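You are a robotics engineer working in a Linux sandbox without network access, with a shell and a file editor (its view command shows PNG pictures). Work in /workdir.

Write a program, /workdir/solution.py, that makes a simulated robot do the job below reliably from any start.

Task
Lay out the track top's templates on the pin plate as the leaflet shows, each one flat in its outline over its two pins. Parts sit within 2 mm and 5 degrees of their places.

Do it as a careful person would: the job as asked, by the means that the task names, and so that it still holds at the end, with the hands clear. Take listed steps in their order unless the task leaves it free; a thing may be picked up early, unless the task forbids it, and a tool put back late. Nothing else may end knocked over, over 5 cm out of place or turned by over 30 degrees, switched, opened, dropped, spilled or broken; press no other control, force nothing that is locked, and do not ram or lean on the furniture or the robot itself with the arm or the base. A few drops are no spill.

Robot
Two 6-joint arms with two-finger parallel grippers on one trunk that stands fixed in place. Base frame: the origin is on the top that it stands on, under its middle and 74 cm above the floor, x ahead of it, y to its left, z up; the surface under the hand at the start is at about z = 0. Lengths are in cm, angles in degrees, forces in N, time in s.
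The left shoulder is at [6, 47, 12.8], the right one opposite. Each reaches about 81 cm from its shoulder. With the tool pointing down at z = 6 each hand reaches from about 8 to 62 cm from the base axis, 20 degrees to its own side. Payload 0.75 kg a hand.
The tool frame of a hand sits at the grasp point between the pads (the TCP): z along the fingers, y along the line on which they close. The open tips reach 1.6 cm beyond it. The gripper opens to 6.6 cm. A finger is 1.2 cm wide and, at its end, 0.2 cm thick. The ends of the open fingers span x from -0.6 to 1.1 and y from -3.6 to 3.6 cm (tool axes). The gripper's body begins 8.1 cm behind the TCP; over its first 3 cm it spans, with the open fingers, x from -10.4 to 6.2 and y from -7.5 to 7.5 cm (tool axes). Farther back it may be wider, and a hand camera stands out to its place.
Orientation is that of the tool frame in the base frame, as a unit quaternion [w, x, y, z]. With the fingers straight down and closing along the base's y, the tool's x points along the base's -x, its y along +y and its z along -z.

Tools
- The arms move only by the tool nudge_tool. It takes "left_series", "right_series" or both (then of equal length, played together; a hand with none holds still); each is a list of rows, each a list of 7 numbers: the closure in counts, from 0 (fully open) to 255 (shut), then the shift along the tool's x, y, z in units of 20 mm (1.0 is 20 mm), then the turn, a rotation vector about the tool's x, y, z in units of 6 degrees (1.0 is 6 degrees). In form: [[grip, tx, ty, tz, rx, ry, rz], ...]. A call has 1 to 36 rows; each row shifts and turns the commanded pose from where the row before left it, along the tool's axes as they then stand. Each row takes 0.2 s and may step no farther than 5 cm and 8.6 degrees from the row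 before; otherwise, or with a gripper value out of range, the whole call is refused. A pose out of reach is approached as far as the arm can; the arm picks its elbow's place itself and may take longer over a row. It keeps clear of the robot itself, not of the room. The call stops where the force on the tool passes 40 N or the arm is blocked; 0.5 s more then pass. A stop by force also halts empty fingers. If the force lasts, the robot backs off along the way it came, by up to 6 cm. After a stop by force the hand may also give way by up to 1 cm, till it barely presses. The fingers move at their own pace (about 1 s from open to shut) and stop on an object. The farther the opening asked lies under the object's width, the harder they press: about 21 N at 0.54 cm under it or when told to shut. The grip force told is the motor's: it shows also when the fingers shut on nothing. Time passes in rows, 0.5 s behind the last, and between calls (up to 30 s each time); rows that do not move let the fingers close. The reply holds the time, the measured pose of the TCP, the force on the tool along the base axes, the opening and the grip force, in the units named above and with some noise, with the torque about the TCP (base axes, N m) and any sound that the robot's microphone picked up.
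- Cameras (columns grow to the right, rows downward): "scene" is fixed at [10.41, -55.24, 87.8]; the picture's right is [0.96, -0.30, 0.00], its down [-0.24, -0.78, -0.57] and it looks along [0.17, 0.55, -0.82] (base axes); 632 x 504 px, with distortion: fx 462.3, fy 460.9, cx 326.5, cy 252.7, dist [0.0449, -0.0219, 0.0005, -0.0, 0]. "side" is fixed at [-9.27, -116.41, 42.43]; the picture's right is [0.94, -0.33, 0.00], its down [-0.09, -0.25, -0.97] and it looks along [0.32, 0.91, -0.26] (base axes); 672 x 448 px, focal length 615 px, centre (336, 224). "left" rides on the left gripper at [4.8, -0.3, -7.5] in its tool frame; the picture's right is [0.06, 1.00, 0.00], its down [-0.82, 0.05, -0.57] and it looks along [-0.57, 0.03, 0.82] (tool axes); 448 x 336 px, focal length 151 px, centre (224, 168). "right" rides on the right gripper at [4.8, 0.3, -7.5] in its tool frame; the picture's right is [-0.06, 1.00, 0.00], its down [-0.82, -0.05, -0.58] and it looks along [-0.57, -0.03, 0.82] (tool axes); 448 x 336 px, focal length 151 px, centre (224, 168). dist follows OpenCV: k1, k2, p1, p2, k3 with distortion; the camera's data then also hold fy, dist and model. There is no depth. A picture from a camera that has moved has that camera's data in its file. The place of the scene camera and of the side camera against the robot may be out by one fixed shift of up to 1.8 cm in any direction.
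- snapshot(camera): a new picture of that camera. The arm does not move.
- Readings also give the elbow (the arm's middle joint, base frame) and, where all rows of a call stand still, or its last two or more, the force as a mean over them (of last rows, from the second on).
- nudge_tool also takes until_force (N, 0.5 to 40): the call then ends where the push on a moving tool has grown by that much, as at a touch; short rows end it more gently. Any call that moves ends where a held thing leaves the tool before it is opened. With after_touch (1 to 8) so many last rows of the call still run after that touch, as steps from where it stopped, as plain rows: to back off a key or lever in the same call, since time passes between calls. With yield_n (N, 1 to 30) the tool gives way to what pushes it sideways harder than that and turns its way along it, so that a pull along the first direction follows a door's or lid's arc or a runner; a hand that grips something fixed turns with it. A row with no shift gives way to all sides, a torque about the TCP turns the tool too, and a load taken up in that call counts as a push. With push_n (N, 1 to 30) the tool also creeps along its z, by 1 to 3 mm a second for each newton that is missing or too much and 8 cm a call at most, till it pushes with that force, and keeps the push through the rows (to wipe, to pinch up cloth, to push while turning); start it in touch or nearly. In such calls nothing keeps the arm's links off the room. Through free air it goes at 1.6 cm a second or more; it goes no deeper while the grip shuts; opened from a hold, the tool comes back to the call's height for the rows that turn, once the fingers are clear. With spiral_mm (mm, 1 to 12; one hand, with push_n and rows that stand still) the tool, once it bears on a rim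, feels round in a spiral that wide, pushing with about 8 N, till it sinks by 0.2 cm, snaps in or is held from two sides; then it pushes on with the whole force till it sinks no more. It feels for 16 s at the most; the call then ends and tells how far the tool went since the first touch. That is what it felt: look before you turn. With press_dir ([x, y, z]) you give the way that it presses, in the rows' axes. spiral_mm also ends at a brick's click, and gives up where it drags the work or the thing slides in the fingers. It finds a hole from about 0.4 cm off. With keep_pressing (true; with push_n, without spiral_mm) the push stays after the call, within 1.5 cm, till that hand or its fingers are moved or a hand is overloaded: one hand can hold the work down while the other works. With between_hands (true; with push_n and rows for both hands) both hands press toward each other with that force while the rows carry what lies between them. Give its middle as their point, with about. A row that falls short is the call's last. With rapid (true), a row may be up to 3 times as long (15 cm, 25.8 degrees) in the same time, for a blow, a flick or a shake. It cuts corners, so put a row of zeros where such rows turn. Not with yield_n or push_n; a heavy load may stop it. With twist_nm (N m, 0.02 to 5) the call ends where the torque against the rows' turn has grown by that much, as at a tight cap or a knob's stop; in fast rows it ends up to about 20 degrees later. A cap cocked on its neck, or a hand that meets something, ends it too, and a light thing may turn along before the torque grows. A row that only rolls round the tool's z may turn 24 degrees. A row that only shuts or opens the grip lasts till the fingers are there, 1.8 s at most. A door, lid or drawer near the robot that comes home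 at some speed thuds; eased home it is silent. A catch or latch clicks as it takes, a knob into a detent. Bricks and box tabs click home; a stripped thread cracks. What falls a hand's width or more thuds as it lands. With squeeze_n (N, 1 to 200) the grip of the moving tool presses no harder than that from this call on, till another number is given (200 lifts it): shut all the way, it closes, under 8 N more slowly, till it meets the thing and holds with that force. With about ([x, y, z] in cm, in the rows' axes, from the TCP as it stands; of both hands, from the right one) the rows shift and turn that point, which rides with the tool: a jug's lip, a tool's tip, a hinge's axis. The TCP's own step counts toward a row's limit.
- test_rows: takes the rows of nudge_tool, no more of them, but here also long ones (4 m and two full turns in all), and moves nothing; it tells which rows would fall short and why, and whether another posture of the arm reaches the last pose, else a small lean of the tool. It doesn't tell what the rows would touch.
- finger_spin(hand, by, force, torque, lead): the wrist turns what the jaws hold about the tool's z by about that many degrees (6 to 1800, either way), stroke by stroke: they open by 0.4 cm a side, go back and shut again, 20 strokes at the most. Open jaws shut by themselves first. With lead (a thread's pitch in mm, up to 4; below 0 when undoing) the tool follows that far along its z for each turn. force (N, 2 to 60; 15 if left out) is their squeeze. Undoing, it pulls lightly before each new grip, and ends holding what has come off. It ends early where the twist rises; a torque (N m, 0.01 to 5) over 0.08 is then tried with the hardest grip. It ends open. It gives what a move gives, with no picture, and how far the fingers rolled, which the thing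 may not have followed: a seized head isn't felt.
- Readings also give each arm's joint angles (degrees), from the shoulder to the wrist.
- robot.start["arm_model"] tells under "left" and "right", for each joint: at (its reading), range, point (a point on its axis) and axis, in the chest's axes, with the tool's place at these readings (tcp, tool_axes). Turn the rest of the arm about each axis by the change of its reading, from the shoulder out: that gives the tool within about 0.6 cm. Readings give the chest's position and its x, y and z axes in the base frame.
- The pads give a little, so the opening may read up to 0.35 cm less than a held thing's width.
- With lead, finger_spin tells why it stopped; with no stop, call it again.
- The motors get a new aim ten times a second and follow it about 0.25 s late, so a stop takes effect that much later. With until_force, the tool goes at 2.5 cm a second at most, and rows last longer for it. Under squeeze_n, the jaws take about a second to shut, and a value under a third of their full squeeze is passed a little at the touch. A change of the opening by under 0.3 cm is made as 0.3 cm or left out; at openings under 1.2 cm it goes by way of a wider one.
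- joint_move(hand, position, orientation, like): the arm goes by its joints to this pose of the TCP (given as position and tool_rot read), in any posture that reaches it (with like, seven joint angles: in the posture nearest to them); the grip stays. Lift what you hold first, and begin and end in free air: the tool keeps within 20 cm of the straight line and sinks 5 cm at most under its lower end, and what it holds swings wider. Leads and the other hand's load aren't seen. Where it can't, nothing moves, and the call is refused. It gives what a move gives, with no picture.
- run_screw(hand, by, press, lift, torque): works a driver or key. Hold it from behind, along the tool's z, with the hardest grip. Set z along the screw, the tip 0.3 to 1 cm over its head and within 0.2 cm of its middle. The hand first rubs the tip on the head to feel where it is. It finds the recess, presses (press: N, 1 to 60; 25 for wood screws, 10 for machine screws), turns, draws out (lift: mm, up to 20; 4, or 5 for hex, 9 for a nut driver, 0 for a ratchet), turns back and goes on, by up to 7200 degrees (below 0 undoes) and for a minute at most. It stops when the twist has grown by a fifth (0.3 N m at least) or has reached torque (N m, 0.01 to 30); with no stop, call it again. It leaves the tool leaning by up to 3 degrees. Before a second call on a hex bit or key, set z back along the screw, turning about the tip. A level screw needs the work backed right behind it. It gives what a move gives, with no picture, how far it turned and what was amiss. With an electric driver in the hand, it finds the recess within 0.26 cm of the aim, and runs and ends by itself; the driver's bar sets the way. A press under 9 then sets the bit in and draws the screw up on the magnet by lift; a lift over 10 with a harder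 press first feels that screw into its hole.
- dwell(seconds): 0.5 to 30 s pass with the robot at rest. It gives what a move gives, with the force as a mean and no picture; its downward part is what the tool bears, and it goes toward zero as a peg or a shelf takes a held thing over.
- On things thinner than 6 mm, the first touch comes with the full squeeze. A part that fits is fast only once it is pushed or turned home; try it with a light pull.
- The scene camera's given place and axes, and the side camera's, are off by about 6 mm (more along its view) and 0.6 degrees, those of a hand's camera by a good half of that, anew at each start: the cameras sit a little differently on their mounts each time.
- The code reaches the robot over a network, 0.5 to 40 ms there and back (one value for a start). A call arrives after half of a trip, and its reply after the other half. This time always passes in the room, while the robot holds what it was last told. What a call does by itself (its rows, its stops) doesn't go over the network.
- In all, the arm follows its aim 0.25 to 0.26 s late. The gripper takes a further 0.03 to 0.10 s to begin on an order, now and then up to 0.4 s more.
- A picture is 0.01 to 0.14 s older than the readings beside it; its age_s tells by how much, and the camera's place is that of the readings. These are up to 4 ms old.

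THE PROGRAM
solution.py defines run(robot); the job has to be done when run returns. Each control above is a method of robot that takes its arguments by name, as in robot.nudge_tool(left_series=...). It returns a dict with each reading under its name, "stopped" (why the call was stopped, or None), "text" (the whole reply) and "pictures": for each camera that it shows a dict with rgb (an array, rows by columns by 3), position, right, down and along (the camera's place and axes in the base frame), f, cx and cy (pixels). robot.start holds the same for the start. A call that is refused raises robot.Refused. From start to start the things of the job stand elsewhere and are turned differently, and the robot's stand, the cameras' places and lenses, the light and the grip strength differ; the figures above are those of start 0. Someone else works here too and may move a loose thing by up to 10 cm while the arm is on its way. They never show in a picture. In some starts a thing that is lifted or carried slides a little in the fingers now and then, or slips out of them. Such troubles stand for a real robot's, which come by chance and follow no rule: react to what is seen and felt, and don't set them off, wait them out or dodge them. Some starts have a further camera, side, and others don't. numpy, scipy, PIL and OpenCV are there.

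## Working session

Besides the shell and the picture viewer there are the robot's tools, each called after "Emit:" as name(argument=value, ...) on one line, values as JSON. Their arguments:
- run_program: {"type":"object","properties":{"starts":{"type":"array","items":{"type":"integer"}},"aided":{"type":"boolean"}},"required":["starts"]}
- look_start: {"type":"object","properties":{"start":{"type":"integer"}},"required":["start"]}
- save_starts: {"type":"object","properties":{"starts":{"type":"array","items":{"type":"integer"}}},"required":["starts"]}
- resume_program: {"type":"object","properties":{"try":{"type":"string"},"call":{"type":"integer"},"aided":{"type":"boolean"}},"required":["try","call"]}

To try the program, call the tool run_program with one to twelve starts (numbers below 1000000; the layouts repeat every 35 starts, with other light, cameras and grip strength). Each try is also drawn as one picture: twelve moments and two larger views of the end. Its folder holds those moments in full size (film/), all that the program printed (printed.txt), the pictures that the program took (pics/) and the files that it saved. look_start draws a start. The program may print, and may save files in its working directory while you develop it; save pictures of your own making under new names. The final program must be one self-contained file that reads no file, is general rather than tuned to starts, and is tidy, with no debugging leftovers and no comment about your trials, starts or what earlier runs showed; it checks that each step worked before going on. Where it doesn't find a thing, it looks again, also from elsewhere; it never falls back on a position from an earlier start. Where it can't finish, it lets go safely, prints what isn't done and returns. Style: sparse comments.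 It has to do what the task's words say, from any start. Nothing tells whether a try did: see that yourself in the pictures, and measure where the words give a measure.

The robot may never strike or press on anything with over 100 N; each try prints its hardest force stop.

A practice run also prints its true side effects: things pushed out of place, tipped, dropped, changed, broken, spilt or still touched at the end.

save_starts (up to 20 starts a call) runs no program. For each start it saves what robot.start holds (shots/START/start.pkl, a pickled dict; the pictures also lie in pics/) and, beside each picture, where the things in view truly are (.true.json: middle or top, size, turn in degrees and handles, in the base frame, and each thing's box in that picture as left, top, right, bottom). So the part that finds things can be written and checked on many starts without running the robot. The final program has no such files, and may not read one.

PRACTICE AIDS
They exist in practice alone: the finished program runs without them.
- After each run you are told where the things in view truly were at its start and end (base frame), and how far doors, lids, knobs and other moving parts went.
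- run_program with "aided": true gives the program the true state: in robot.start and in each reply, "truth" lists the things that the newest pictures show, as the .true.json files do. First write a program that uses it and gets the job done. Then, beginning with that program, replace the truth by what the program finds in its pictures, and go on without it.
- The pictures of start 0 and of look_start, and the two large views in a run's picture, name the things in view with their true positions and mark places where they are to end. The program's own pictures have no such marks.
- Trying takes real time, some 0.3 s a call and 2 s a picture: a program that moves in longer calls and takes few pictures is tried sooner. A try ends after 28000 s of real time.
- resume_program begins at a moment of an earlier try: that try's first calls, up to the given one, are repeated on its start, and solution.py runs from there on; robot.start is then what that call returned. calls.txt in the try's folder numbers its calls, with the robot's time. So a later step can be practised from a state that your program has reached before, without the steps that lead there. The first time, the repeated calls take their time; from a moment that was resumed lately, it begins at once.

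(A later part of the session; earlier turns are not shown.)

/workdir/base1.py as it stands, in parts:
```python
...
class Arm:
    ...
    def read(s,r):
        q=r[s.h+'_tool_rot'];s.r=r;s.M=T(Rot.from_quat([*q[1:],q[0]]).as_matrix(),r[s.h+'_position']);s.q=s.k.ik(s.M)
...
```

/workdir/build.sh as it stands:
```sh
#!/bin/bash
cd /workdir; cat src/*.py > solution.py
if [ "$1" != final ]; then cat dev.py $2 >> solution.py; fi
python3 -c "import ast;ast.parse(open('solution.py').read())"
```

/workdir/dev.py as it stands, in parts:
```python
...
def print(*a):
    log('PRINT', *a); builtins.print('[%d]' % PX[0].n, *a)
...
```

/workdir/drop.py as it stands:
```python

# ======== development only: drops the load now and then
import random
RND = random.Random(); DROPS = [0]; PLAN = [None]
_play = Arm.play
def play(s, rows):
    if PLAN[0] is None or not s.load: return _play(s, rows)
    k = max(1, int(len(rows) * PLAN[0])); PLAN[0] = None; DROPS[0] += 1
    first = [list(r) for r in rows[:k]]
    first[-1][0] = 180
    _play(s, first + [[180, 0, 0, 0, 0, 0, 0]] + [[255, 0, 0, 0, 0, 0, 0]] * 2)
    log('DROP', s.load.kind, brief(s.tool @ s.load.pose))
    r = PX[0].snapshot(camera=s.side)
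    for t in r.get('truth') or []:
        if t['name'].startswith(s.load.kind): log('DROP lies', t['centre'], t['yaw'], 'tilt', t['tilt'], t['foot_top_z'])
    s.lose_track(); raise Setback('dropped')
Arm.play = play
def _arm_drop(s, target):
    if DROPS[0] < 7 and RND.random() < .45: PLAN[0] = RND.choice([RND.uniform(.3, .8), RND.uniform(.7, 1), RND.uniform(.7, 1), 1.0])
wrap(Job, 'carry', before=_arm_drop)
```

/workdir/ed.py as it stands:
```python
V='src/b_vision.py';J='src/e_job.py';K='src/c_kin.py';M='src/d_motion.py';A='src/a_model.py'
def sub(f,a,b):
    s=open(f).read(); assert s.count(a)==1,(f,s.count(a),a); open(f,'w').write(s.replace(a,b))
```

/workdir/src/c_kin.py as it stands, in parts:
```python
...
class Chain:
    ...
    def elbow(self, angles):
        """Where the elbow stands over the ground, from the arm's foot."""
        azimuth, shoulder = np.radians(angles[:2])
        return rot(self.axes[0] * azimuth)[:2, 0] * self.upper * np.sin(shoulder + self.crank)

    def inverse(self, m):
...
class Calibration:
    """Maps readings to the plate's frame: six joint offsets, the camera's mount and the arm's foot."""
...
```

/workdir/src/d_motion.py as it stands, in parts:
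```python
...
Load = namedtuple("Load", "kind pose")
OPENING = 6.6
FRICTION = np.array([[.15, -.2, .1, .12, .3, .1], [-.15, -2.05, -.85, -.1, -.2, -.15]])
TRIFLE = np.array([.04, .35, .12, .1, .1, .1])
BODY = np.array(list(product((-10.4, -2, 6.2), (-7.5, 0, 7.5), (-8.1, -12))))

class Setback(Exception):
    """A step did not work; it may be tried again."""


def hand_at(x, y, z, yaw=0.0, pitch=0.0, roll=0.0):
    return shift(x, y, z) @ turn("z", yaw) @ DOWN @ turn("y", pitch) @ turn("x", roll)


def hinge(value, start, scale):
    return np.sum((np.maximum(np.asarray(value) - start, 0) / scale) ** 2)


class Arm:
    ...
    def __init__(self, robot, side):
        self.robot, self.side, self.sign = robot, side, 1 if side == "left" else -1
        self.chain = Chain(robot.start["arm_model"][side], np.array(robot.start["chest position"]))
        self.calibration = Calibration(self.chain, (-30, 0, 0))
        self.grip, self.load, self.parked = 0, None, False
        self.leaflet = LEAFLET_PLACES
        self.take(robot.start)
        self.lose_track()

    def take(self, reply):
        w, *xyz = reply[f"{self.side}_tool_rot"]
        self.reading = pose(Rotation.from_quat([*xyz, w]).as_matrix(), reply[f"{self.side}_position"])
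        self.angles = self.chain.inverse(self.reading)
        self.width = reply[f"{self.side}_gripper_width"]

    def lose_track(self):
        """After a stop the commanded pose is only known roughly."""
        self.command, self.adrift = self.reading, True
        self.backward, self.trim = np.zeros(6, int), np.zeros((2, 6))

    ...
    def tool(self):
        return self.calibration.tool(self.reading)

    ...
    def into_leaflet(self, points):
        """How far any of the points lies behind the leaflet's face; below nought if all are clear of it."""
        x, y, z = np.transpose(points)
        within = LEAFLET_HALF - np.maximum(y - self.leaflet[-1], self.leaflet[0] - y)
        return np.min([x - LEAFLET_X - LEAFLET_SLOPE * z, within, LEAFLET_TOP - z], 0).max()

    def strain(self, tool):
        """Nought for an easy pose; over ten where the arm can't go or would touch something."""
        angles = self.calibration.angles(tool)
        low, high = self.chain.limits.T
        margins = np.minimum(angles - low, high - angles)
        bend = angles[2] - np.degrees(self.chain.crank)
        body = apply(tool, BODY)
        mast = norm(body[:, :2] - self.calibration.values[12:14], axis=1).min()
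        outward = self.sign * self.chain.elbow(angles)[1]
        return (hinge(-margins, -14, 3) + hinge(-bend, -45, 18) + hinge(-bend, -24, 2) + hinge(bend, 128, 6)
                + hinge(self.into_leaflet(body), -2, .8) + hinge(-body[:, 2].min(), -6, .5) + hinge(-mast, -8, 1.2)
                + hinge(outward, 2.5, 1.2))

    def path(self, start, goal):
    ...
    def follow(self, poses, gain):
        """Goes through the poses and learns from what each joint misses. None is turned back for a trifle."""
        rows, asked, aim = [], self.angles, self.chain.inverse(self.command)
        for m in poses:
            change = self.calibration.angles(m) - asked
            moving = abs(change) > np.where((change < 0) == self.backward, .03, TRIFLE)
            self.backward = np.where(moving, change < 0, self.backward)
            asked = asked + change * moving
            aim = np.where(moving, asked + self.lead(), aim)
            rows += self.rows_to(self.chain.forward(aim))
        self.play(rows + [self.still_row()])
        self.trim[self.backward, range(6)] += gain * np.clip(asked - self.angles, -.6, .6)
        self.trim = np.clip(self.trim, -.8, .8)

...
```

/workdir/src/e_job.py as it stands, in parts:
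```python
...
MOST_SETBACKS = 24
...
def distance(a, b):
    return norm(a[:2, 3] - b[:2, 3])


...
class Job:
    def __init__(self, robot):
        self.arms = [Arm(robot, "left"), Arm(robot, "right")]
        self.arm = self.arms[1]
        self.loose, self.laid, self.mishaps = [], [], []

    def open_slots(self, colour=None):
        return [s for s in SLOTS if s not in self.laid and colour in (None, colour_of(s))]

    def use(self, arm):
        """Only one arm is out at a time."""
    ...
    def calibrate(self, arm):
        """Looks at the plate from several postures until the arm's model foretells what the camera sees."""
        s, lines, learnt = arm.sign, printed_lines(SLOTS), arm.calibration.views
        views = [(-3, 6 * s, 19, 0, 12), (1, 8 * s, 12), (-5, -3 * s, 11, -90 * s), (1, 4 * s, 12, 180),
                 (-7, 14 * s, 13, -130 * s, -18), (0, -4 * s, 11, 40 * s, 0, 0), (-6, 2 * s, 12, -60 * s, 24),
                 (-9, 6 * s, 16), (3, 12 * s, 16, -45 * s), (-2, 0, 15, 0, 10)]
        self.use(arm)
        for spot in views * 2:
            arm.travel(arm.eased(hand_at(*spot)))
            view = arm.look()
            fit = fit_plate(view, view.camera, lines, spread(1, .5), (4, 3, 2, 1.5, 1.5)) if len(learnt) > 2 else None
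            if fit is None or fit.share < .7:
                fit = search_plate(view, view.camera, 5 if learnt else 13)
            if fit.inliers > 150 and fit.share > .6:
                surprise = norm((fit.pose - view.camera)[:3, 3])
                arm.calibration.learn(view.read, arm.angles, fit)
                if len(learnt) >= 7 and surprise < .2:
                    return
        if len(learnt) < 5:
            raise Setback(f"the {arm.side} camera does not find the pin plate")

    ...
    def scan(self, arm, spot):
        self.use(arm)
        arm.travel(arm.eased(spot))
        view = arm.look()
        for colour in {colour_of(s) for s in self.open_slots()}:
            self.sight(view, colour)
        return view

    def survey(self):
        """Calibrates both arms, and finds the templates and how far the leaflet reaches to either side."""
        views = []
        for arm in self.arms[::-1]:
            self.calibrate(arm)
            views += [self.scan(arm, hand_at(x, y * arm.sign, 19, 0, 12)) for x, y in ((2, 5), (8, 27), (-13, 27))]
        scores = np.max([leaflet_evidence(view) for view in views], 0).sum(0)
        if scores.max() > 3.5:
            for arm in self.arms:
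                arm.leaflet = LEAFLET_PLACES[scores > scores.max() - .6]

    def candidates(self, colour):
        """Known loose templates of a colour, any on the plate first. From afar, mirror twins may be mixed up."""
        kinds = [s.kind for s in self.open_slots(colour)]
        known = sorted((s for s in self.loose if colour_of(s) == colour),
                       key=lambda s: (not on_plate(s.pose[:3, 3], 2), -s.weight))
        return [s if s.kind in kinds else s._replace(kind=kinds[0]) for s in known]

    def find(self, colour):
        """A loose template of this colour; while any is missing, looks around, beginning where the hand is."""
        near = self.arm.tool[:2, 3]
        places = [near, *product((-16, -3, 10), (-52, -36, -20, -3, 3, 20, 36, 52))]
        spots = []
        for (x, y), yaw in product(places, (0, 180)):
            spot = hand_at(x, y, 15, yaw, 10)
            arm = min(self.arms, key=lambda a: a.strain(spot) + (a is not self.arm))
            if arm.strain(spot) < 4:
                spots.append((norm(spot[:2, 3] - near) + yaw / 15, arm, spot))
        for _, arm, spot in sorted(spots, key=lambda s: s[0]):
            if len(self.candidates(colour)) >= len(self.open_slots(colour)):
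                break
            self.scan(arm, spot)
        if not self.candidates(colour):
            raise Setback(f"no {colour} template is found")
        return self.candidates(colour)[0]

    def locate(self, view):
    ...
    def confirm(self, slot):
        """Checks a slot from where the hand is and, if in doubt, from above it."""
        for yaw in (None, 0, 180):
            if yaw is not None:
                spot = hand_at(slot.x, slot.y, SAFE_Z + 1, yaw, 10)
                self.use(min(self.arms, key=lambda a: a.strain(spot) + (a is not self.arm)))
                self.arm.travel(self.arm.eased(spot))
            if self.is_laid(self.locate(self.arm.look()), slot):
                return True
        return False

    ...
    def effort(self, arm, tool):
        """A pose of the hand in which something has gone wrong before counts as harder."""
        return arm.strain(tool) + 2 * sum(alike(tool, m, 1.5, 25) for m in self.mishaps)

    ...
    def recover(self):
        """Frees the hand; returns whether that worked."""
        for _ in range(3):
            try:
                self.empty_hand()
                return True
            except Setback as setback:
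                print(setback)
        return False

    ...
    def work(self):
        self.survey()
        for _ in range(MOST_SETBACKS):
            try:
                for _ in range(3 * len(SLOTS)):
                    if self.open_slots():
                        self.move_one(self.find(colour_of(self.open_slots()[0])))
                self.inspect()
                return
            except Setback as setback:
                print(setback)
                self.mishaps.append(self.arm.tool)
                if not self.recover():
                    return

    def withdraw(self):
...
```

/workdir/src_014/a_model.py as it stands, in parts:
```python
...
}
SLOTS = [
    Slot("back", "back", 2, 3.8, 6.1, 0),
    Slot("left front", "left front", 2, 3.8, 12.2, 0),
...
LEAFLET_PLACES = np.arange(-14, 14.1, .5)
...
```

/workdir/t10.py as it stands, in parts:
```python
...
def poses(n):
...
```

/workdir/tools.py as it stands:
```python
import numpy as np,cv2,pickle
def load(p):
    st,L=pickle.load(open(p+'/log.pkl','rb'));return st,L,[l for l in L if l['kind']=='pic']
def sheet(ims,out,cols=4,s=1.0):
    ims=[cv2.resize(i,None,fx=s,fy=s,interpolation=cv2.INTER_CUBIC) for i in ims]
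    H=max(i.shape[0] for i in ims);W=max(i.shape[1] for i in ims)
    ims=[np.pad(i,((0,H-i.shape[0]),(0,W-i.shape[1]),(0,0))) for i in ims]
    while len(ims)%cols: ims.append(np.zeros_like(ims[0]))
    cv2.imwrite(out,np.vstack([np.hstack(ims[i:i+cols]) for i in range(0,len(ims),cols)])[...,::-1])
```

```bash
cd /workdir && cat > e2.py <<'E'
from ed import *
sub(M,'''class Setback(Exception):
    """A step did not work; it may be tried again."""
''','''class Setback(Exception):
    """A step did not work; it may be tried again."""


class Impasse(Exception):
    """The job can't go on."""
''')
sub(M,'''        self.calibration = Calibration(self.chain, (-30, 0, 0))
''','''        self.calibration = Calibration(self.chain, (-FIRST_LOOK, 0, 0))
''')
sub(M,'''OPENING = 6.6
''','''OPENING = 6.6
FIRST_LOOK = 30.0  # the search for the plate begins this far ahead of the robot
''')
sub(M,'''        self.take(robot.start)
        self.lose_track()
''','''        self.take(robot.start)
        self.lose_track()
        self.goal = self.tool
''')
sub(M,'''        rows, asked, aim = [], self.angles, self.chain.inverse(self.command)
''','''        rows, asked, aim, self.goal = [], self.angles, self.chain.inverse(self.command), poses[-1]
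''')
sub(J,'''            raise Setback(f"the {arm.side} camera does not find the pin plate")''','''            raise Impasse(f"the {arm.side} camera does not find the pin plate")''')
sub(J,'''    def find(self, colour):
        """A loose template of this colour; while any is missing, looks around, beginning where the hand is."""
        near = self.arm.tool[:2, 3]
        places = [near, *product((-16, -3, 10), (-52, -36, -20, -3, 3, 20, 36, 52))]
        spots = []
        for (x, y), yaw in product(places, (0, 180)):
            spot = hand_at(x, y, 15, yaw, 10)
            arm = min(self.arms, key=lambda a: a.strain(spot) + (a is not self.arm))
            if arm.strain(spot) < 4:
                spots.append((norm(spot[:2, 3] - near) + yaw / 15, arm, spot))
        for _, arm, spot in sorted(spots, key=lambda s: s[0]):
            if len(self.candidates(colour)) >= len(self.open_slots(colour)):
                break
            self.scan(arm, spot)
        if not self.candidates(colour):
            raise Setback(f"no {colour} template is found")
        return self.candidates(colour)[0]
''','''    def handiest(self, spot):
        return min(self.arms, key=lambda arm: self.effort(arm, spot) + (arm is not self.arm))

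    def lookouts(self, height):
        """Places to look from all over the table, beginning where the hand is."""
        near = self.arm.tool
        places = [near[:2, 3], *product((-16, -3, 10), (-52, -36, -20, -3, 3, 20, 36, 52))]
        spots = [hand_at(x, y, height, yaw, 10) for (x, y), yaw in product(places, (0, 180))]
        spots = [spot for spot in spots if self.effort(self.handiest(spot), spot) < 4]
        return sorted(spots, key=lambda spot: distance(spot, near) + 6 * spot[0, 0])

    def find(self, colour):
        """A loose template of this colour; looks around while any is missing."""
        for height in (15, 21, 11):
            for spot in self.lookouts(height):
                if len(self.candidates(colour)) >= len(self.open_slots(colour)):
                    break
                self.scan(self.handiest(spot), spot)
            if self.candidates(colour):
                return self.candidates(colour)[0]
        raise Impasse(f"no {colour} template is found")
''')
sub(J,'''                self.use(min(self.arms, key=lambda a: a.strain(spot) + (a is not self.arm)))
''','''                self.use(self.handiest(spot))
''')
sub(J,'''        self.survey()
        for _ in range(MOST_SETBACKS):
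            try:
''','''        for _ in range(MOST_SETBACKS):
            try:
                if not self.surveyed:
                    self.survey()
''')
sub(J,'''self.mishaps.append(self.arm.tool)''','''self.mishaps.append(self.arm.goal)''')
sub(J,'''        self.loose, self.laid, self.mishaps = [], [], []
''','''        self.loose, self.laid, self.mishaps, self.surveyed = [], [], [], False
''')
sub(J,'''                arm.leaflet = LEAFLET_PLACES[scores > scores.max() - .6]
''','''                arm.leaflet = LEAFLET_PLACES[scores > scores.max() - .6]
        self.surveyed = True
''')
sub(J,'''    except Setback as setback:
        print(setback)
    job.withdraw()''','''    except Impasse as impasse:
        print(impasse)
    job.withdraw()''')
E
python3 e2.py; grep -n "step" src/*.py | head -30; ls v | head -50; ls start0/pics
```

```text
src/a_model.py:23:Slot = namedtuple("Slot", "name kind step x y yaw")
src/a_model.py:136:def along_edges(polygon, step, margin=0.15):
src/a_model.py:142:        count = max(1, int((length - 2 * margin) / step))
src/b_vision.py:189:            step = np.linalg.solve(info + prior, jacobian.T @ (weight * error) - prior @ drift)
src/b_vision.py:190:            m, bleed = pivot @ from_vector(step[:6]) @ back @ m, bleed + step[6]
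src/b_vision.py:291:    steps = np.arange(-half, half, 1 / scale)
src/b_vision.py:292:    grid = np.stack(np.meshgrid(steps + middle[0], steps + middle[1], [z + THICK], indexing="ij"), -1)[:, :, 0]
src/d_motion.py:12:    """A step did not work; it may be tried again."""
src/d_motion.py:131:        options = [self.within(tool, 18 + step, 60 - 1.5 * step) for step in range(15)]
src/d_motion.py:161:        step, rows = to_vector(inv(self.command) @ target), []
src/d_motion.py:162:        for left in range(int(max(norm(step[3:]) / 4.8, np.degrees(norm(step[:3])) / 8.4)) + 1, 0, -1):
src/d_motion.py:163:            step = to_vector(inv(self.command) @ target) / left
src/d_motion.py:164:            rows.append([self.grip, *(step[3:] / 2).tolist(), *(np.degrees(step[:3]) / 6).tolist()])
src/d_motion.py:165:            self.command = self.command @ from_vector(step)
src/e_job.py:331:        for step, clearance in enumerate([1.6, 1.0] + [.7] * 10):
src/e_job.py:332:            m = self.measure(settled=step > 0)
src/e_job.py:335:            if step > 1 and hole_miss(kind, arm.swing(arm.holding(m), -drop) @ m, target) < .06 + .005 * step:
a.png
b.png
c.png
m0.png
m1.png
000_left.json
000_left.png
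000_right.json
000_right.png
000_scene.json
000_scene.png
000_side.json
000_side.png
```

```bash
cd /workdir && python3 - <<'E'
import cv2,glob,numpy as np
from tools import sheet
ims=[cv2.imread(glob.glob(f'shots/{n}/pics/*scene.png')[0])[...,::-1].copy() for n in range(0,35,3)]
sheet(ims,'v/a.png',4,.72)
E
```

```text
(no output)
```

View /workdir/v/a.png

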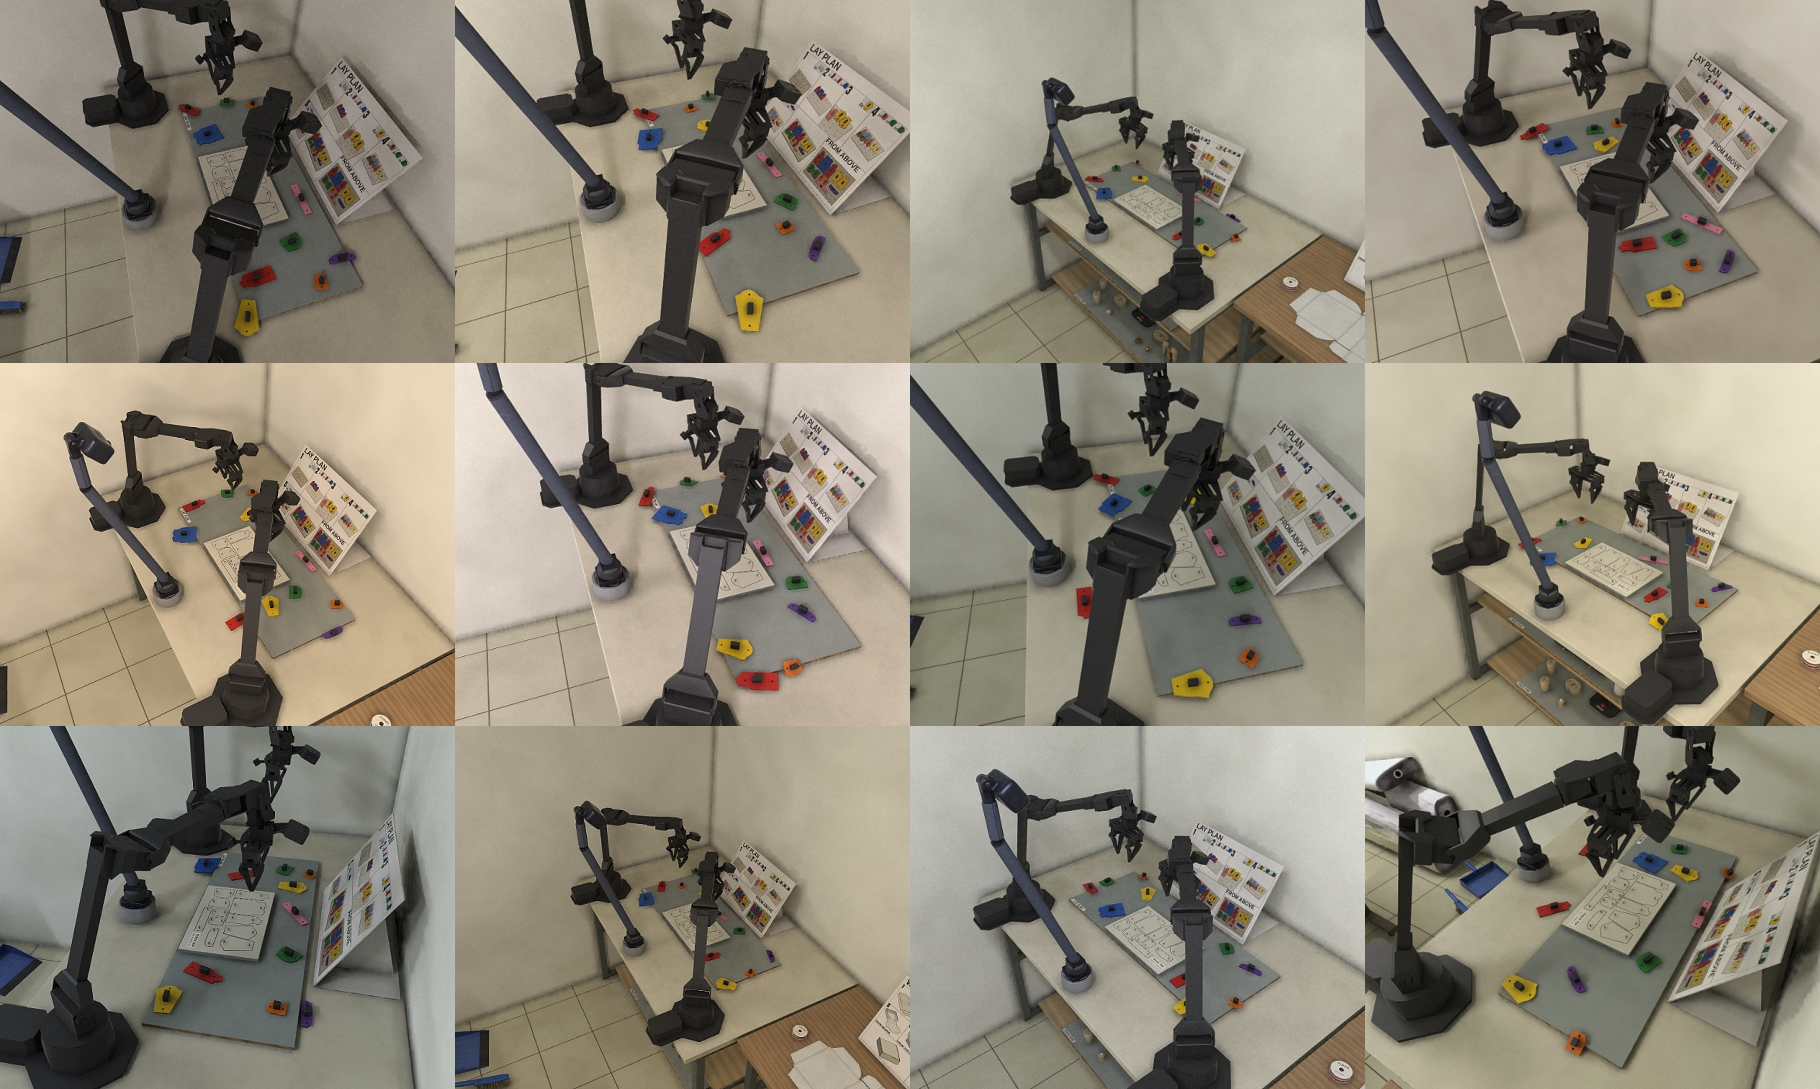

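```bash
cd /workdir && python3 - <<'E'
import cv2,glob,numpy as np,json,pickle
from tools import sheet
ims=[]
for n in (6,21,27,30):
    f=glob.glob(f'shots/{n}/pics/*scene.png')[0];im=cv2.imread(f)[...,::-1].copy()
    p=pickle.load(open(f'shots/{n}/start.pkl','rb'))['pictures']['scene']
    Rm=np.array([p['right'],p['down'],p['along']]);im=cv2.resize(im,None,fx=2,fy=2)
    def pr(P):
        q=(np.array(P,float)-p['position'])@Rm.T
        uv,_=cv2.projectPoints(q,np.zeros(3),np.zeros(3),np.array([[p['f'],0,p['cx']],[0,p.get('fy',p['f']),p['cy']],[0,0,1.]]),np.array(p.get('dist',[0]*5),float))
        return np.int32(uv[:,0]*2)
    for y,c in((55,(255,0,0)),(60,(0,255,0)),(65,(0,0,255))): cv2.polylines(im,[pr([(x,y,0) for x in range(0,80,5)])],False,c,1)
    for x,c in((70,(255,0,0)),(75,(0,255,0)),(80,(0,0,255))): cv2.polylines(im,[pr([(x,y,0) for y in range(-60,70,5)])],False,c,1)
    ims.append(im[100:700,200:1100])
sheet(ims,'v/a.png',2,1)
R=pickle.load(open('runs/014_start26/rec.pkl','rb'))
print(max((r[2]['left_position'][1],r[2]['left_position']) for r in R if isinstance(r[2],dict) and 'left_position' in r[2]))
E
```

```text
(44.09, [29.19, 44.09, 20.39])
```

View /workdir/v/a.png

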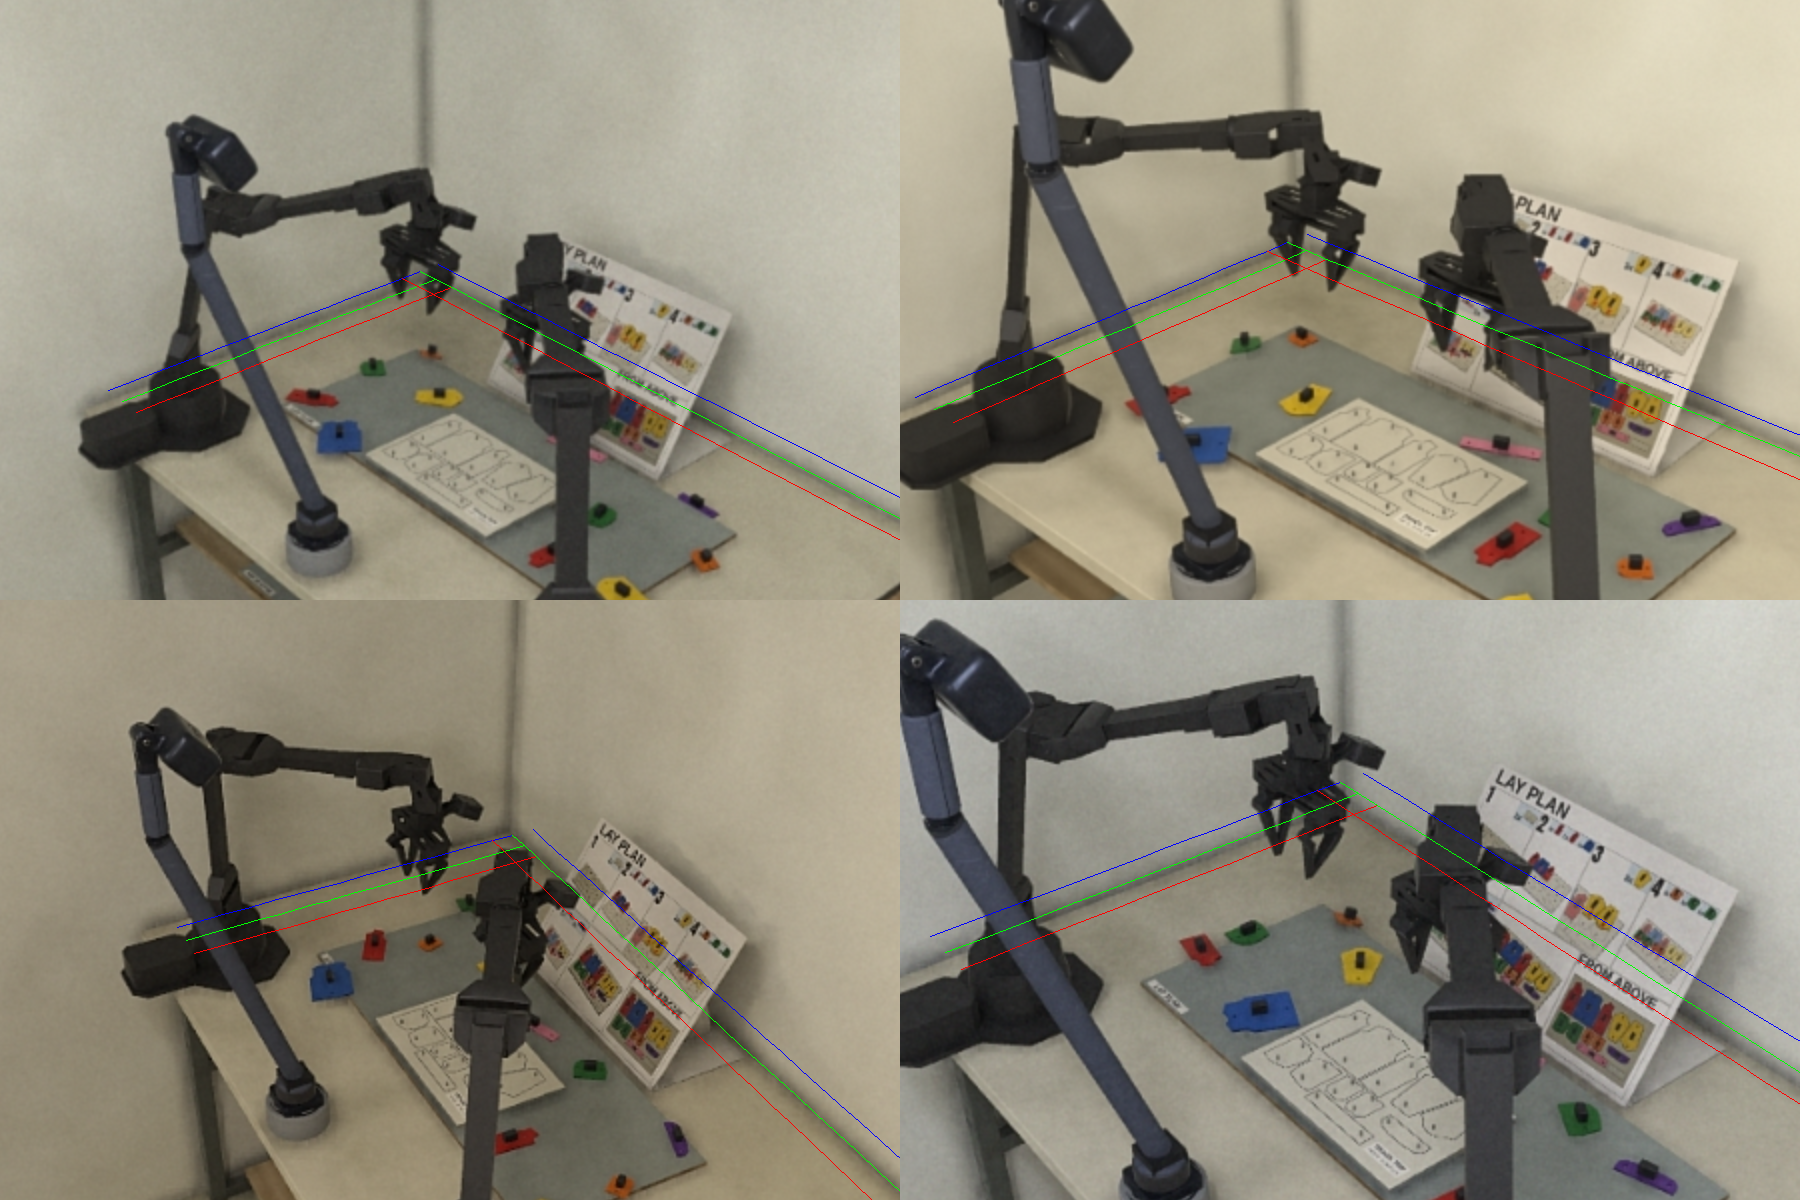

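```bash
cd /workdir && cat > e3.py <<'E'
from ed import *
sub(M,'''        mast = norm(body[:, :2] - self.calibration.values[12:14], axis=1).min()
        outward = self.sign * self.chain.elbow(angles)[1]
        return (hinge(-margins, -14, 3) + hinge(-bend, -45, 18) + hinge(-bend, -24, 2) + hinge(bend, 128, 6)
                + hinge(self.into_leaflet(body), -2, .8) + hinge(-body[:, 2].min(), -6, .5) + hinge(-mast, -8, 1.2)
                + hinge(outward, 2.5, 1.2))
''','''        from_base = body[:, :2] - self.calibration.values[12:14]
        joints = hinge(-margins, -14, 3) + hinge(-bend, -45, 18) + hinge(-bend, -24, 2) + hinge(bend, 128, 6)
        table = hinge(-body[:, 2].min(), -6, .5)
        leaflet = hinge(self.into_leaflet(body), -2, .8)
        mast = hinge(-norm(from_base, axis=1).min(), -8, 1.2)
        wall = hinge(from_base[:, 1].max(), WALL_Y - 4.5, 1) + hinge(self.sign * self.chain.elbow(angles)[1], 2.5, 1.2)
        return joints + table + leaflet + mast + wall
''')
sub(M,'''FIRST_LOOK = 30.0  # the search for the plate begins this far ahead of the robot
''','''FIRST_LOOK = 30.0  # the search for the plate begins this far ahead of the robot
WALL_Y = 61.0
''')
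sub(J,'(-52, -36, -20, -3, 3, 20, 36, 52)','(-48, -34, -19, -3, 3, 19, 34, 47)')
sub(J,'''        spots = [hand_at(x, y, height, yaw, 10) for (x, y), yaw in product(places, (0, 180))]
        spots = [spot for spot in spots if self.effort(self.handiest(spot), spot) < 4]
        return sorted(spots, key=lambda spot: distance(spot, near) + 6 * spot[0, 0])
''','''        order = sorted(product(places, (0, 180)), key=lambda p: norm(p[0] - near) + p[1] / 15)
        spots = [hand_at(x, y, height, yaw, 10) for (x, y), yaw in order]
        return [spot for spot in spots if self.effort(self.handiest(spot), spot) < 4]
''')
sub(J,'''        near = self.arm.tool
        places = [near[:2, 3], *product''','''        near = self.arm.tool[:2, 3]
        places = [near, *product''')
sub(A,'Slot = namedtuple("Slot", "name kind step x y yaw")','Slot = namedtuple("Slot", "name kind x y yaw")')
import re
s=open(A).read();s=re.sub(r'(Slot\("[a-z ]+", "[a-z ]+"), \d, ',r'\1, ',s);s=s.replace('SLOTS = [\n','# In the order of the leaflet\'s steps.\nSLOTS = [\n');open(A,'w').write(s)
E
python3 e3.py; sed -n 55,72p src/a_model.py; python3 t10.py > /tmp/new2.txt;  diff <(cut -d' ' -f1,3- /tmp/new2.txt) <(cut -d' ' -f1,3- /tmp/new.txt); awk 'length>120' src/*.py
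python3 - <<'E'
from lib import *
from t10 import R
r=R();r.start=pickle.load(open('shots/0/start.pkl','rb'));j=Job(r)
for h in (15,21,11):
    L=j.lookouts(h);print(h,len(L),[(*np.int32(np.round(s[:2,3])).tolist(),int(s[0,0]>0),j.handiest(s).side[0]) for s in L])
E
./build.sh dev drop.py
```

```text
# In the order of the leaflet's steps.
SLOTS = [
    Slot("back", "back", 3.8, 6.1, 0),
    Slot("left front", "left front", 3.8, 12.2, 0),
    Slot("right front", "right front", 3.8, 0, 0),
    Slot("inner sleeve", "sleeve", 3.8, -5.3, 0),
    Slot("outer sleeve", "sleeve", 3.8, -10.6, 180),
    Slot("right hood", "right hood", -4.6, 6.7, 0),
    Slot("left hood", "left hood", -4.6, 11.8, 0),
    Slot("first pocket", "pocket", -3.4, 2, 0),
    Slot("second pocket", "pocket", -3.4, -2, 0),
    Slot("hem band", "hem band", -7, -1.7, 90),
    Slot("collar", "collar", -3, -9.2, 90),
]
# The leaflet leans back behind the board; its drawings are given as colour, y from its middle and height.
LEAFLET_X, LEAFLET_SLOPE, LEAFLET_HALF, LEAFLET_TOP = 23.0, .505, 21.0, 28.0
LEAFLET_PLACES = np.arange(-14, 14.1, .5)
DRAWINGS = [("blue", 4.6, 8.5), ("yellow", -1.2, 7.5), ("green", 6.5, 6.2),
15 36 [(5, -7, 0, 'r'), (-3, -3, 0, 'r'), (5, -7, 1, 'r'), (-3, 3, 0, 'l'), (10, -19, 0, 'r'), (-3, -19, 0, 'r'), (10, -3, 1, 'r'), (-3, -3, 1, 'r'), (-16, -3, 0, 'r'), (-16, 3, 0, 'r'), (10, 3, 1, 'l'), (-16, -19, 0, 'r'), (-3, 3, 1, 'r'), (10, -19, 1, 'r'), (-3, -19, 1, 'r'), (10, 19, 0, 'l'), (-3, 19, 0, 'l'), (10, -34, 0, 'r'), (-3, -34, 0, 'r'), (-16, 19, 0, 'l'), (-16, -19, 1, 'r'), (10, 19, 1, 'l'), (-3, 19, 1, 'l'), (10, -34, 1, 'r'), (-3, -34, 1, 'r'), (10, -48, 0, 'r'), (10, 34, 0, 'l'), (-3, -48, 0, 'r'), (-3, 34, 0, 'l'), (-16, 19, 1, 'l'), (-16, -48, 0, 'r'), (10, 34, 1, 'l'), (-3, 34, 1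, 'l'), (10, 47, 0, 'l'), (-3, 47, 0, 'l'), (-16, 47, 0, 'l')]
21 34 [(5, -7, 0, 'r'), (-3, -3, 0, 'r'), (5, -7, 1, 'r'), (-3, 3, 0, 'l'), (10, -19, 0, 'r'), (-3, -19, 0, 'r'), (-3, -3, 1, 'r'), (-16, -3, 0, 'r'), (-16, 3, 0, 'r'), (-16, -19, 0, 'r'), (-3, 3, 1, 'l'), (10, -19, 1, 'r'), (-3, -19, 1, 'r'), (10, 19, 0, 'l'), (-3, 19, 0, 'l'), (10, -34, 0, 'r'), (-3, -34, 0, 'r'), (-16, 19, 0, 'l'), (-16, -19, 1, 'r'), (10, 19, 1, 'l'), (-3, 19, 1, 'l'), (10, -34, 1, 'r'), (-3, -34, 1, 'r'), (10, -48, 0, 'r'), (10, 34, 0, 'l'), (-3, -48, 0, 'r'), (-3, 34, 0, 'l'), (-16, 19, 1, 'l'), (-16, -48, 0, 'r'), (10, 34, 1, 'l'), (-3, 34, 1, 'l'), (10, 47, 0, 'l'), (-3, 47, 0, 'l'), (-16, 47, 0, 'l')]
11 36 [(5, -7, 0, 'r'), (-3, -3, 0, 'r'), (5, -7, 1, 'r'), (-3, 3, 0, 'r'), (10, -19, 0, 'r'), (-3, -19, 0, 'r'), (10, -3, 1, 'r'), (-3, -3, 1, 'r'), (-16, -3, 0, 'r'), (-16, 3, 0, 'r'), (10, 3, 1, 'l'), (-16, -19, 0, 'r'), (-3, 3, 1, 'r'), (10, -19, 1, 'r'), (-3, -19, 1, 'r'), (10, 19, 0, 'l'), (-3, 19, 0, 'l'), (10, -34, 0, 'r'), (-3, -34, 0, 'r'), (-16, 19, 0, 'l'), (-16, -19, 1, 'r'), (10, 19, 1, 'l'), (-3, 19, 1, 'l'), (10, -34, 1, 'r'), (-3, -34, 1, 'r'), (10, -48, 0, 'r'), (10, 34, 0, 'l'), (-3, -48, 0, 'r'), (-3, 34, 0, 'l'), (-16, 19, 1, 'l'), (-16, -48, 0, 'r'), (10, 34, 1, 'l'), (-3, 34, 1, 'l'), (10, 47, 0, 'l'), (-3, 47, 0, 'l'), (-16, 47, 0, 'l')]
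```

```bash
cd /workdir && cat > e4.py <<'E'
from ed import *
sub(M,'''        mast = hinge(-norm(from_base, axis=1).min(), -8, 1.2)
''','''        robot = hinge(-norm(from_base, axis=1).min(), -8, 1.2) + hinge(-norm(tool[:2, 3] - self.foot), -15, 1.5)
''')
sub(M,'leaflet + mast + wall','leaflet + robot + wall')
E
python3 e4.py; python3 t10.py > /tmp/new2.txt;  diff <(cut -d' ' -f1,3- /tmp/new2.txt) <(cut -d' ' -f1,3- /tmp/new.txt); ./build.sh dev drop.py
```

```text
(no output)
```

Emit:
run_program(starts=[27,28,29,30,31,34], aided=true)

```text
start 27: the program ran to its end; ended at 596 s after 517 calls; force stops 0; side effects: none; picture: runs/015_start27/film.png
truly, at the start (base frame, cm): back template middle [19.0, 30.6, 1.7], turned -19.0 degrees; left front template middle [27.2, -20.7, 1.9], turned -95.0 degrees; right front template middle [30.9, 36.8, 1.9], turned -31.0 degrees; sleeve template middle [47.0, 18.4, 1.9], turned -171.0 degrees; sleeve template middle [24.6, -37.9, 1.9], turned 43.0 degrees; left hood template middle [47.6, -12.0, 1.9], turned 57.0 degrees; right hood template middle [53.4, 41.2, 1.5], turned 163.0 degrees; pocket template middle [40.1, 32.4, 1.9], turned -75.0 degrees; pocket template middle [37.2, -37.0, 1.9], turned 123.0 degrees; collar template middle [50.8, -32.4, 1.9], turned -19.0 degrees; hem band template middle [45.1, 2.7, 1.9], turned -163.0 degrees; pin plate middle [31.0, 0.5, 1.9], turned -90.0 degrees; lay plan board middle [36.2, 0.5, 0.5], turned -90.0 degrees; lay plan leaflet middle [63.7, 0.5, 13.3], turned -90.0 degrees
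truly, at the end (base frame, cm): back template middle [34.8, 6.6, 3.1], turned -90.0 degrees; left front template middle [34.9, 12.7, 3.1], turned -90.0 degrees; right front template middle [34.8, 0.5, 3.1], turned -90.0 degrees; sleeve template middle [34.8, -4.8, 3.1], turned -90.0 degrees; sleeve template middle [34.8, -10.1, 3.1], turned 90.0 degrees; left hood template middle [26.5, 12.2, 3.1], turned -90.0 degrees; right hood template middle [26.4, 7.3, 3.1], turned -90.0 degrees; pocket template middle [27.6, 2.5, 3.1], turned -90.0 degrees; pocket template middle [27.6, -1.5, 3.1], turned -90.0 degrees; collar template middle [28.0, -8.7, 3.1], turned -180.0 degrees; hem band template middle [23.9, -1.2, 3.1], turned 180.0 degrees; ribbon reel middle [36.7, -71.0, 1.0], turned -75.0 degrees
[88] dropped
[107] dropped
[148] dropped
[166] dropped
[209] dropped
[318] dropped
[338] dropped
[517] All templates lie in their outlines.

start 28: the program ran to its end; ended at 621 s after 512 calls; force stops 0; side effects: none; picture: runs/015_start28/film.png
truly, at the start (base frame, cm): back template middle [16.6, 22.8, 1.5], turned 66.0 degrees; left front template middle [10.5, -21.7, 1.0], turned -177.0 degrees; right front template middle [19.4, 35.8, 1.8], turned -56.0 degrees; sleeve template middle [31.4, 22.3, 1.9], turned 120.0 degrees; sleeve template middle [26.4, -37.4, 1.9], turned -106.0 degrees; left hood template middle [37.1, -21.0, 1.9], turned 11.0 degrees; right hood template middle [44.1, 28.9, 1.9], turned -41.0 degrees; pocket template middle [43.7, 40.5, 1.6], turned -7.0 degrees; pocket template middle [48.6, -24.4, 1.9], turned 117.0 degrees; collar template middle [37.3, -37.9, 1.9], turned -59.0 degrees; hem band template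 middle [47.7, -11.4, 1.9], turned 137.0 degrees; pin plate middle [31.0, 0.5, 1.9], turned -90.0 degrees; lay plan board middle [36.2, 0.5, 0.5], turned -90.0 degrees; lay plan leaflet middle [64.7, -11.5, 13.3], turned -91.0 degrees
truly, at the end (base frame, cm): back template middle [34.8, 6.6, 3.1], turned -90.0 degrees; left front template middle [34.8, 12.7, 3.1], turned -90.0 degrees; right front template middle [34.8, 0.5, 3.1], turned -90.0 degrees; sleeve template middle [34.8, -4.8, 3.1], turned -90.0 degrees; sleeve template middle [34.8, -10.1, 3.1], turned 90.0 degrees; left hood template middle [26.4, 12.2, 3.1], turned -90.0 degrees; right hood template middle [26.5, 7.3, 3.1], turned -90.0 degrees; pocket template middle [27.6, 2.5, 3.1], turned -90.0 degrees; pocket template middle [27.5, -1.5, 3.1], turned -90.0 degrees; collar template middle [27.9, -8.7, 3.1], turned -180.0 degrees; hem band template middle [24.0, -1.2, 3.1], turned -180.0 degrees; ribbon reel middle [36.7, -71.0, 1.0], turned -75.0 degrees
[198] dropped
[216] dropped
[234] dropped
[353] dropped
[371] dropped
[512] All templates lie in their outlines.

start 29: the program ran to its end; ended at 747 s after 552 calls; force stops 0; side effects: none; picture: runs/015_start29/film.png
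truly, at the start (base frame, cm): back template middle [21.1, 23.0, 1.9], turned 162.0 degrees; left front template middle [27.2, -20.7, 1.9], turned -95.0 degrees; right front template middle [25.7, 33.8, 1.9], turned -86.0 degrees; sleeve template middle [46.8, 12.2, 1.9], turned 94.0 degrees; sleeve template middle [30.6, -32.9, 1.9], turned -12.0 degrees; left hood template middle [41.5, -20.4, 1.9], turned -122.0 degrees; right hood template middle [39.1, 36.4, 1.9], turned -172.0 degrees; pocket template middle [53.5, 37.6, 1.5], turned 174.0 degrees; pocket template middle [49.1, -32.2, 1.9], turned -97.0 degrees; collar template middle [41.8, -38.2, 1.9], turned 14.0 degrees; hem band template middle [48.0, 1.0, 1.9], turned 134.0 degrees; pin plate middle [31.0, 0.5, 1.9], turned -90.0 degrees; lay plan board middle [36.2, 0.5, 0.5], turned -90.0 degrees; lay plan leaflet middle [63.7, 0.5, 13.3], turned -90.0 degrees
truly, at the end (base frame, cm): back template middle [34.8, 6.6, 3.1], turned -90.0 degrees; left front template middle [34.8, 12.6, 3.1], turned -90.0 degrees; right front template middle [34.8, 0.4, 3.1], turned -90.0 degrees; sleeve template middle [34.8, -4.8, 3.1], turned -90.0 degrees; sleeve template middle [34.8, -10.2, 3.1], turned 90.0 degrees; left hood template middle [26.4, 12.2, 3.1], turned -90.0 degrees; right hood template middle [26.5, 7.2, 3.1], turned -90.0 degrees; pocket template middle [27.6, 2.5, 3.1], turned -90.0 degrees; pocket template middle [27.6, -1.6, 3.1], turned -90.0 degrees; collar template middle [28.0, -8.7, 3.1], turned 180.0 degrees; hem band template middle [24.0, -1.2, 3.1], turned 180.0 degrees; ribbon reel middle [36.7, -71.0, 1.0], turned -75.0 degrees
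[57] dropped
[119] dropped
[165] dropped
[186] dropped
[207] dropped
[226] dropped
[246] dropped
[445] the pocket is not where it was
[552] All templates lie in their outlines.

start 30: the program ran to its end; ended at 662 s after 547 calls; force stops 0; side effects: none; picture: runs/015_start30/film.png
truly, at the start (base frame, cm): back template middle [28.9, 22.8, 1.9], turned 65.0 degrees; left front template middle [27.2, -20.7, 1.9], turned -95.0 degrees; right front template middle [30.8, 40.3, 1.8], turned 164.0 degrees; sleeve template middle [46.4, 23.0, 1.9], turned -43.0 degrees; sleeve template middle [20.3, -29.5, 1.9], turned -94.0 degrees; left hood template middle [47.8, -19.1, 1.9], turned -31.0 degrees; right hood template middle [38.6, 39.3, 1.9], turned 90.0 degrees; pocket template middle [52.7, 33.4, 1.8], turned 66.0 degrees; pocket template middle [32.2, -37.8, 1.9], turned 18.0 degrees; collar template middle [46.6, -30.8, 1.9], turned 17.0 degrees; hem band template middle [48.6, -4.0, 1.9], turned 28.0 degrees; pin plate middle [31.0, 0.5, 1.9], turned -90.0 degrees; lay plan board middle [36.2, 0.5, 0.5], turned -90.0 degrees; lay plan leaflet middle [63.7, 0.5, 13.3], turned -90.0 degrees
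truly, at the end (base frame, cm): back template middle [34.8, 6.6, 3.1], turned -90.0 degrees; left front template middle [34.8, 12.7, 3.1], turned -90.0 degrees; right front template middle [34.8, 0.5, 3.1], turned -90.0 degrees; sleeve template middle [34.8, -4.8, 3.1], turned -90.0 degrees; sleeve template middle [34.8, -10.1, 3.1], turned 90.0 degrees; left hood template middle [26.5, 12.2, 3.1], turned -90.0 degrees; right hood template middle [26.4, 7.2, 3.1], turned -90.0 degrees; pocket template middle [27.6, 2.5, 3.1], turned -90.0 degrees; pocket template middle [27.6, -1.5, 3.1], turned -90.0 degrees; collar template middle [28.0, -8.7, 3.1], turned -180.0 degrees; hem band template middle [24.0, -1.2, 3.1], turned 0.0 degrees; ribbon reel middle [36.7, -71.0, 1.0], turned -75.0 degrees
[180] dropped
[271] dropped
[289] dropped
[371] dropped
[389] dropped
[407] dropped
[471] dropped
[547] All templates lie in their outlines.

start 31: the program ran to its end; ended at 703 s after 602 calls; force stops 0; side effects: none; picture: runs/015_start31/film.png
truly, at the start (base frame, cm): back template middle [17.2, 23.1, 1.9], turned 148.0 degrees; left front template middle [22.2, -20.7, 1.9], turned -95.0 degrees; right front template middle [23.0, 36.9, 1.9], turned 74.0 degrees; sleeve template middle [35.5, 20.4, 1.9], turned 88.0 degrees; sleeve template middle [18.8, -32.9, 1.9], turned -17.0 degrees; left hood template middle [42.7, -12.6, 1.9], turned 152.0 degrees; right hood template middle [33.6, 39.5, 1.9], turned -17.0 degrees; pocket template middle [35.0, 32.1, 1.9], turned 107.0 degrees; pocket template middle [39.1, -35.5, 1.9], turned -128.0 degrees; collar template middle [32.4, -25.0, 1.9], turned -9.0 degrees; hem band template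 middle [42.1, 9.1, 1.9], turned -31.0 degrees; lay plan board middle [31.2, 0.5, 0.5], turned -90.0 degrees; pin plate middle [26.0, 0.5, 1.9], turned -90.0 degrees; lay plan leaflet middle [59.4, 2.9, 13.3], turned -91.0 degrees
truly, at the end (base frame, cm): back template middle [29.8, 6.6, 3.1], turned -90.0 degrees; left front template middle [29.8, 12.7, 3.1], turned -90.0 degrees; right front template middle [29.8, 0.5, 3.1], turned -90.0 degrees; sleeve template middle [29.8, -4.8, 3.1], turned -90.0 degrees; sleeve template middle [29.8, -10.1, 3.1], turned 90.0 degrees; left hood template middle [21.4, 12.1, 3.1], turned -90.0 degrees; right hood template middle [21.4, 7.3, 3.1], turned -90.0 degrees; pocket template middle [22.6, 2.5, 3.1], turned -90.0 degrees; pocket template middle [22.6, -1.5, 3.1], turned -91.0 degrees; collar template middle [23.0, -8.7, 3.1], turned -180.0 degrees; hem band template middle [19.0, -1.3, 3.1], turned 0.0 degrees; ribbon reel middle [31.7, -71.0, 1.0], turned -75.0 degrees
[57] dropped
[75] dropped
[99] the left arm was stopped: stopped in row 2 (left hand): the held thing left the tool; the commanded pose is now the measured one
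[153] dropped
[243] dropped
[267] dropped
[325] dropped
[343] dropped
[537] the right arm was stopped: stopped in row 2 (right hand): the held thing left the tool; the commanded pose is now the measured one
[602] All templates lie in their outlines.

start 34: the program ran to its end; ended at 649 s after 503 calls; force stops 0; side effects: none; picture: runs/015_start34/film.png
truly, at the start (base frame, cm): back template middle [23.0, 24.2, 1.9], turned -162.0 degrees; left front template middle [22.5, -20.1, 1.9], turned -97.0 degrees; right front template middle [30.7, 36.9, 1.9], turned -155.0 degrees; sleeve template middle [44.7, 22.8, 1.9], turned -172.0 degrees; sleeve template middle [20.2, -37.3, 1.9], turned -156.0 degrees; left hood template middle [48.2, -13.0, 1.9], turned -69.0 degrees; right hood template middle [48.0, 31.6, 1.9], turned 80.0 degrees; pocket template middle [47.9, 39.3, 1.9], turned -65.0 degrees; pocket template middle [42.0, -37.8, 1.9], turned 1.0 degrees; collar template middle [49.2, -29.1, 1.9], turned -21.0 degrees; hem band template middle [50.4, -0.7, 1.9], turned 14.0 degrees; pin plate middle [31.0, 0.5, 1.9], turned -90.0 degrees; lay plan board middle [36.2, 0.5, 0.5], turned -90.0 degrees; lay plan leaflet middle [64.7, 3.0, 13.3], turned -91.0 degrees
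truly, at the end (base frame, cm): back template middle [34.8, 6.6, 3.1], turned -90.0 degrees; left front template middle [34.8, 12.6, 3.1], turned -90.0 degrees; right front template middle [34.8, 0.5, 3.1], turned -91.0 degrees; sleeve template middle [34.8, -4.8, 3.1], turned -90.0 degrees; sleeve template middle [34.8, -10.1, 3.1], turned 90.0 degrees; left hood template middle [26.5, 12.2, 3.1], turned -90.0 degrees; right hood template middle [26.5, 7.3, 3.1], turned -90.0 degrees; pocket template middle [27.6, 2.5, 3.1], turned -90.0 degrees; pocket template middle [27.6, -1.5, 3.1], turned -90.0 degrees; collar template middle [28.0, -8.7, 3.1], turned 180.0 degrees; hem band template middle [24.0, -1.2, 3.1], turned 0.0 degrees; ribbon reel middle [36.7, -71.0, 1.0], turned -75.0 degrees
[57] dropped
[75] dropped
[93] dropped
[134] dropped
[153] dropped
[171] dropped
[196] dropped
[503] All templates lie in their outlines.
```

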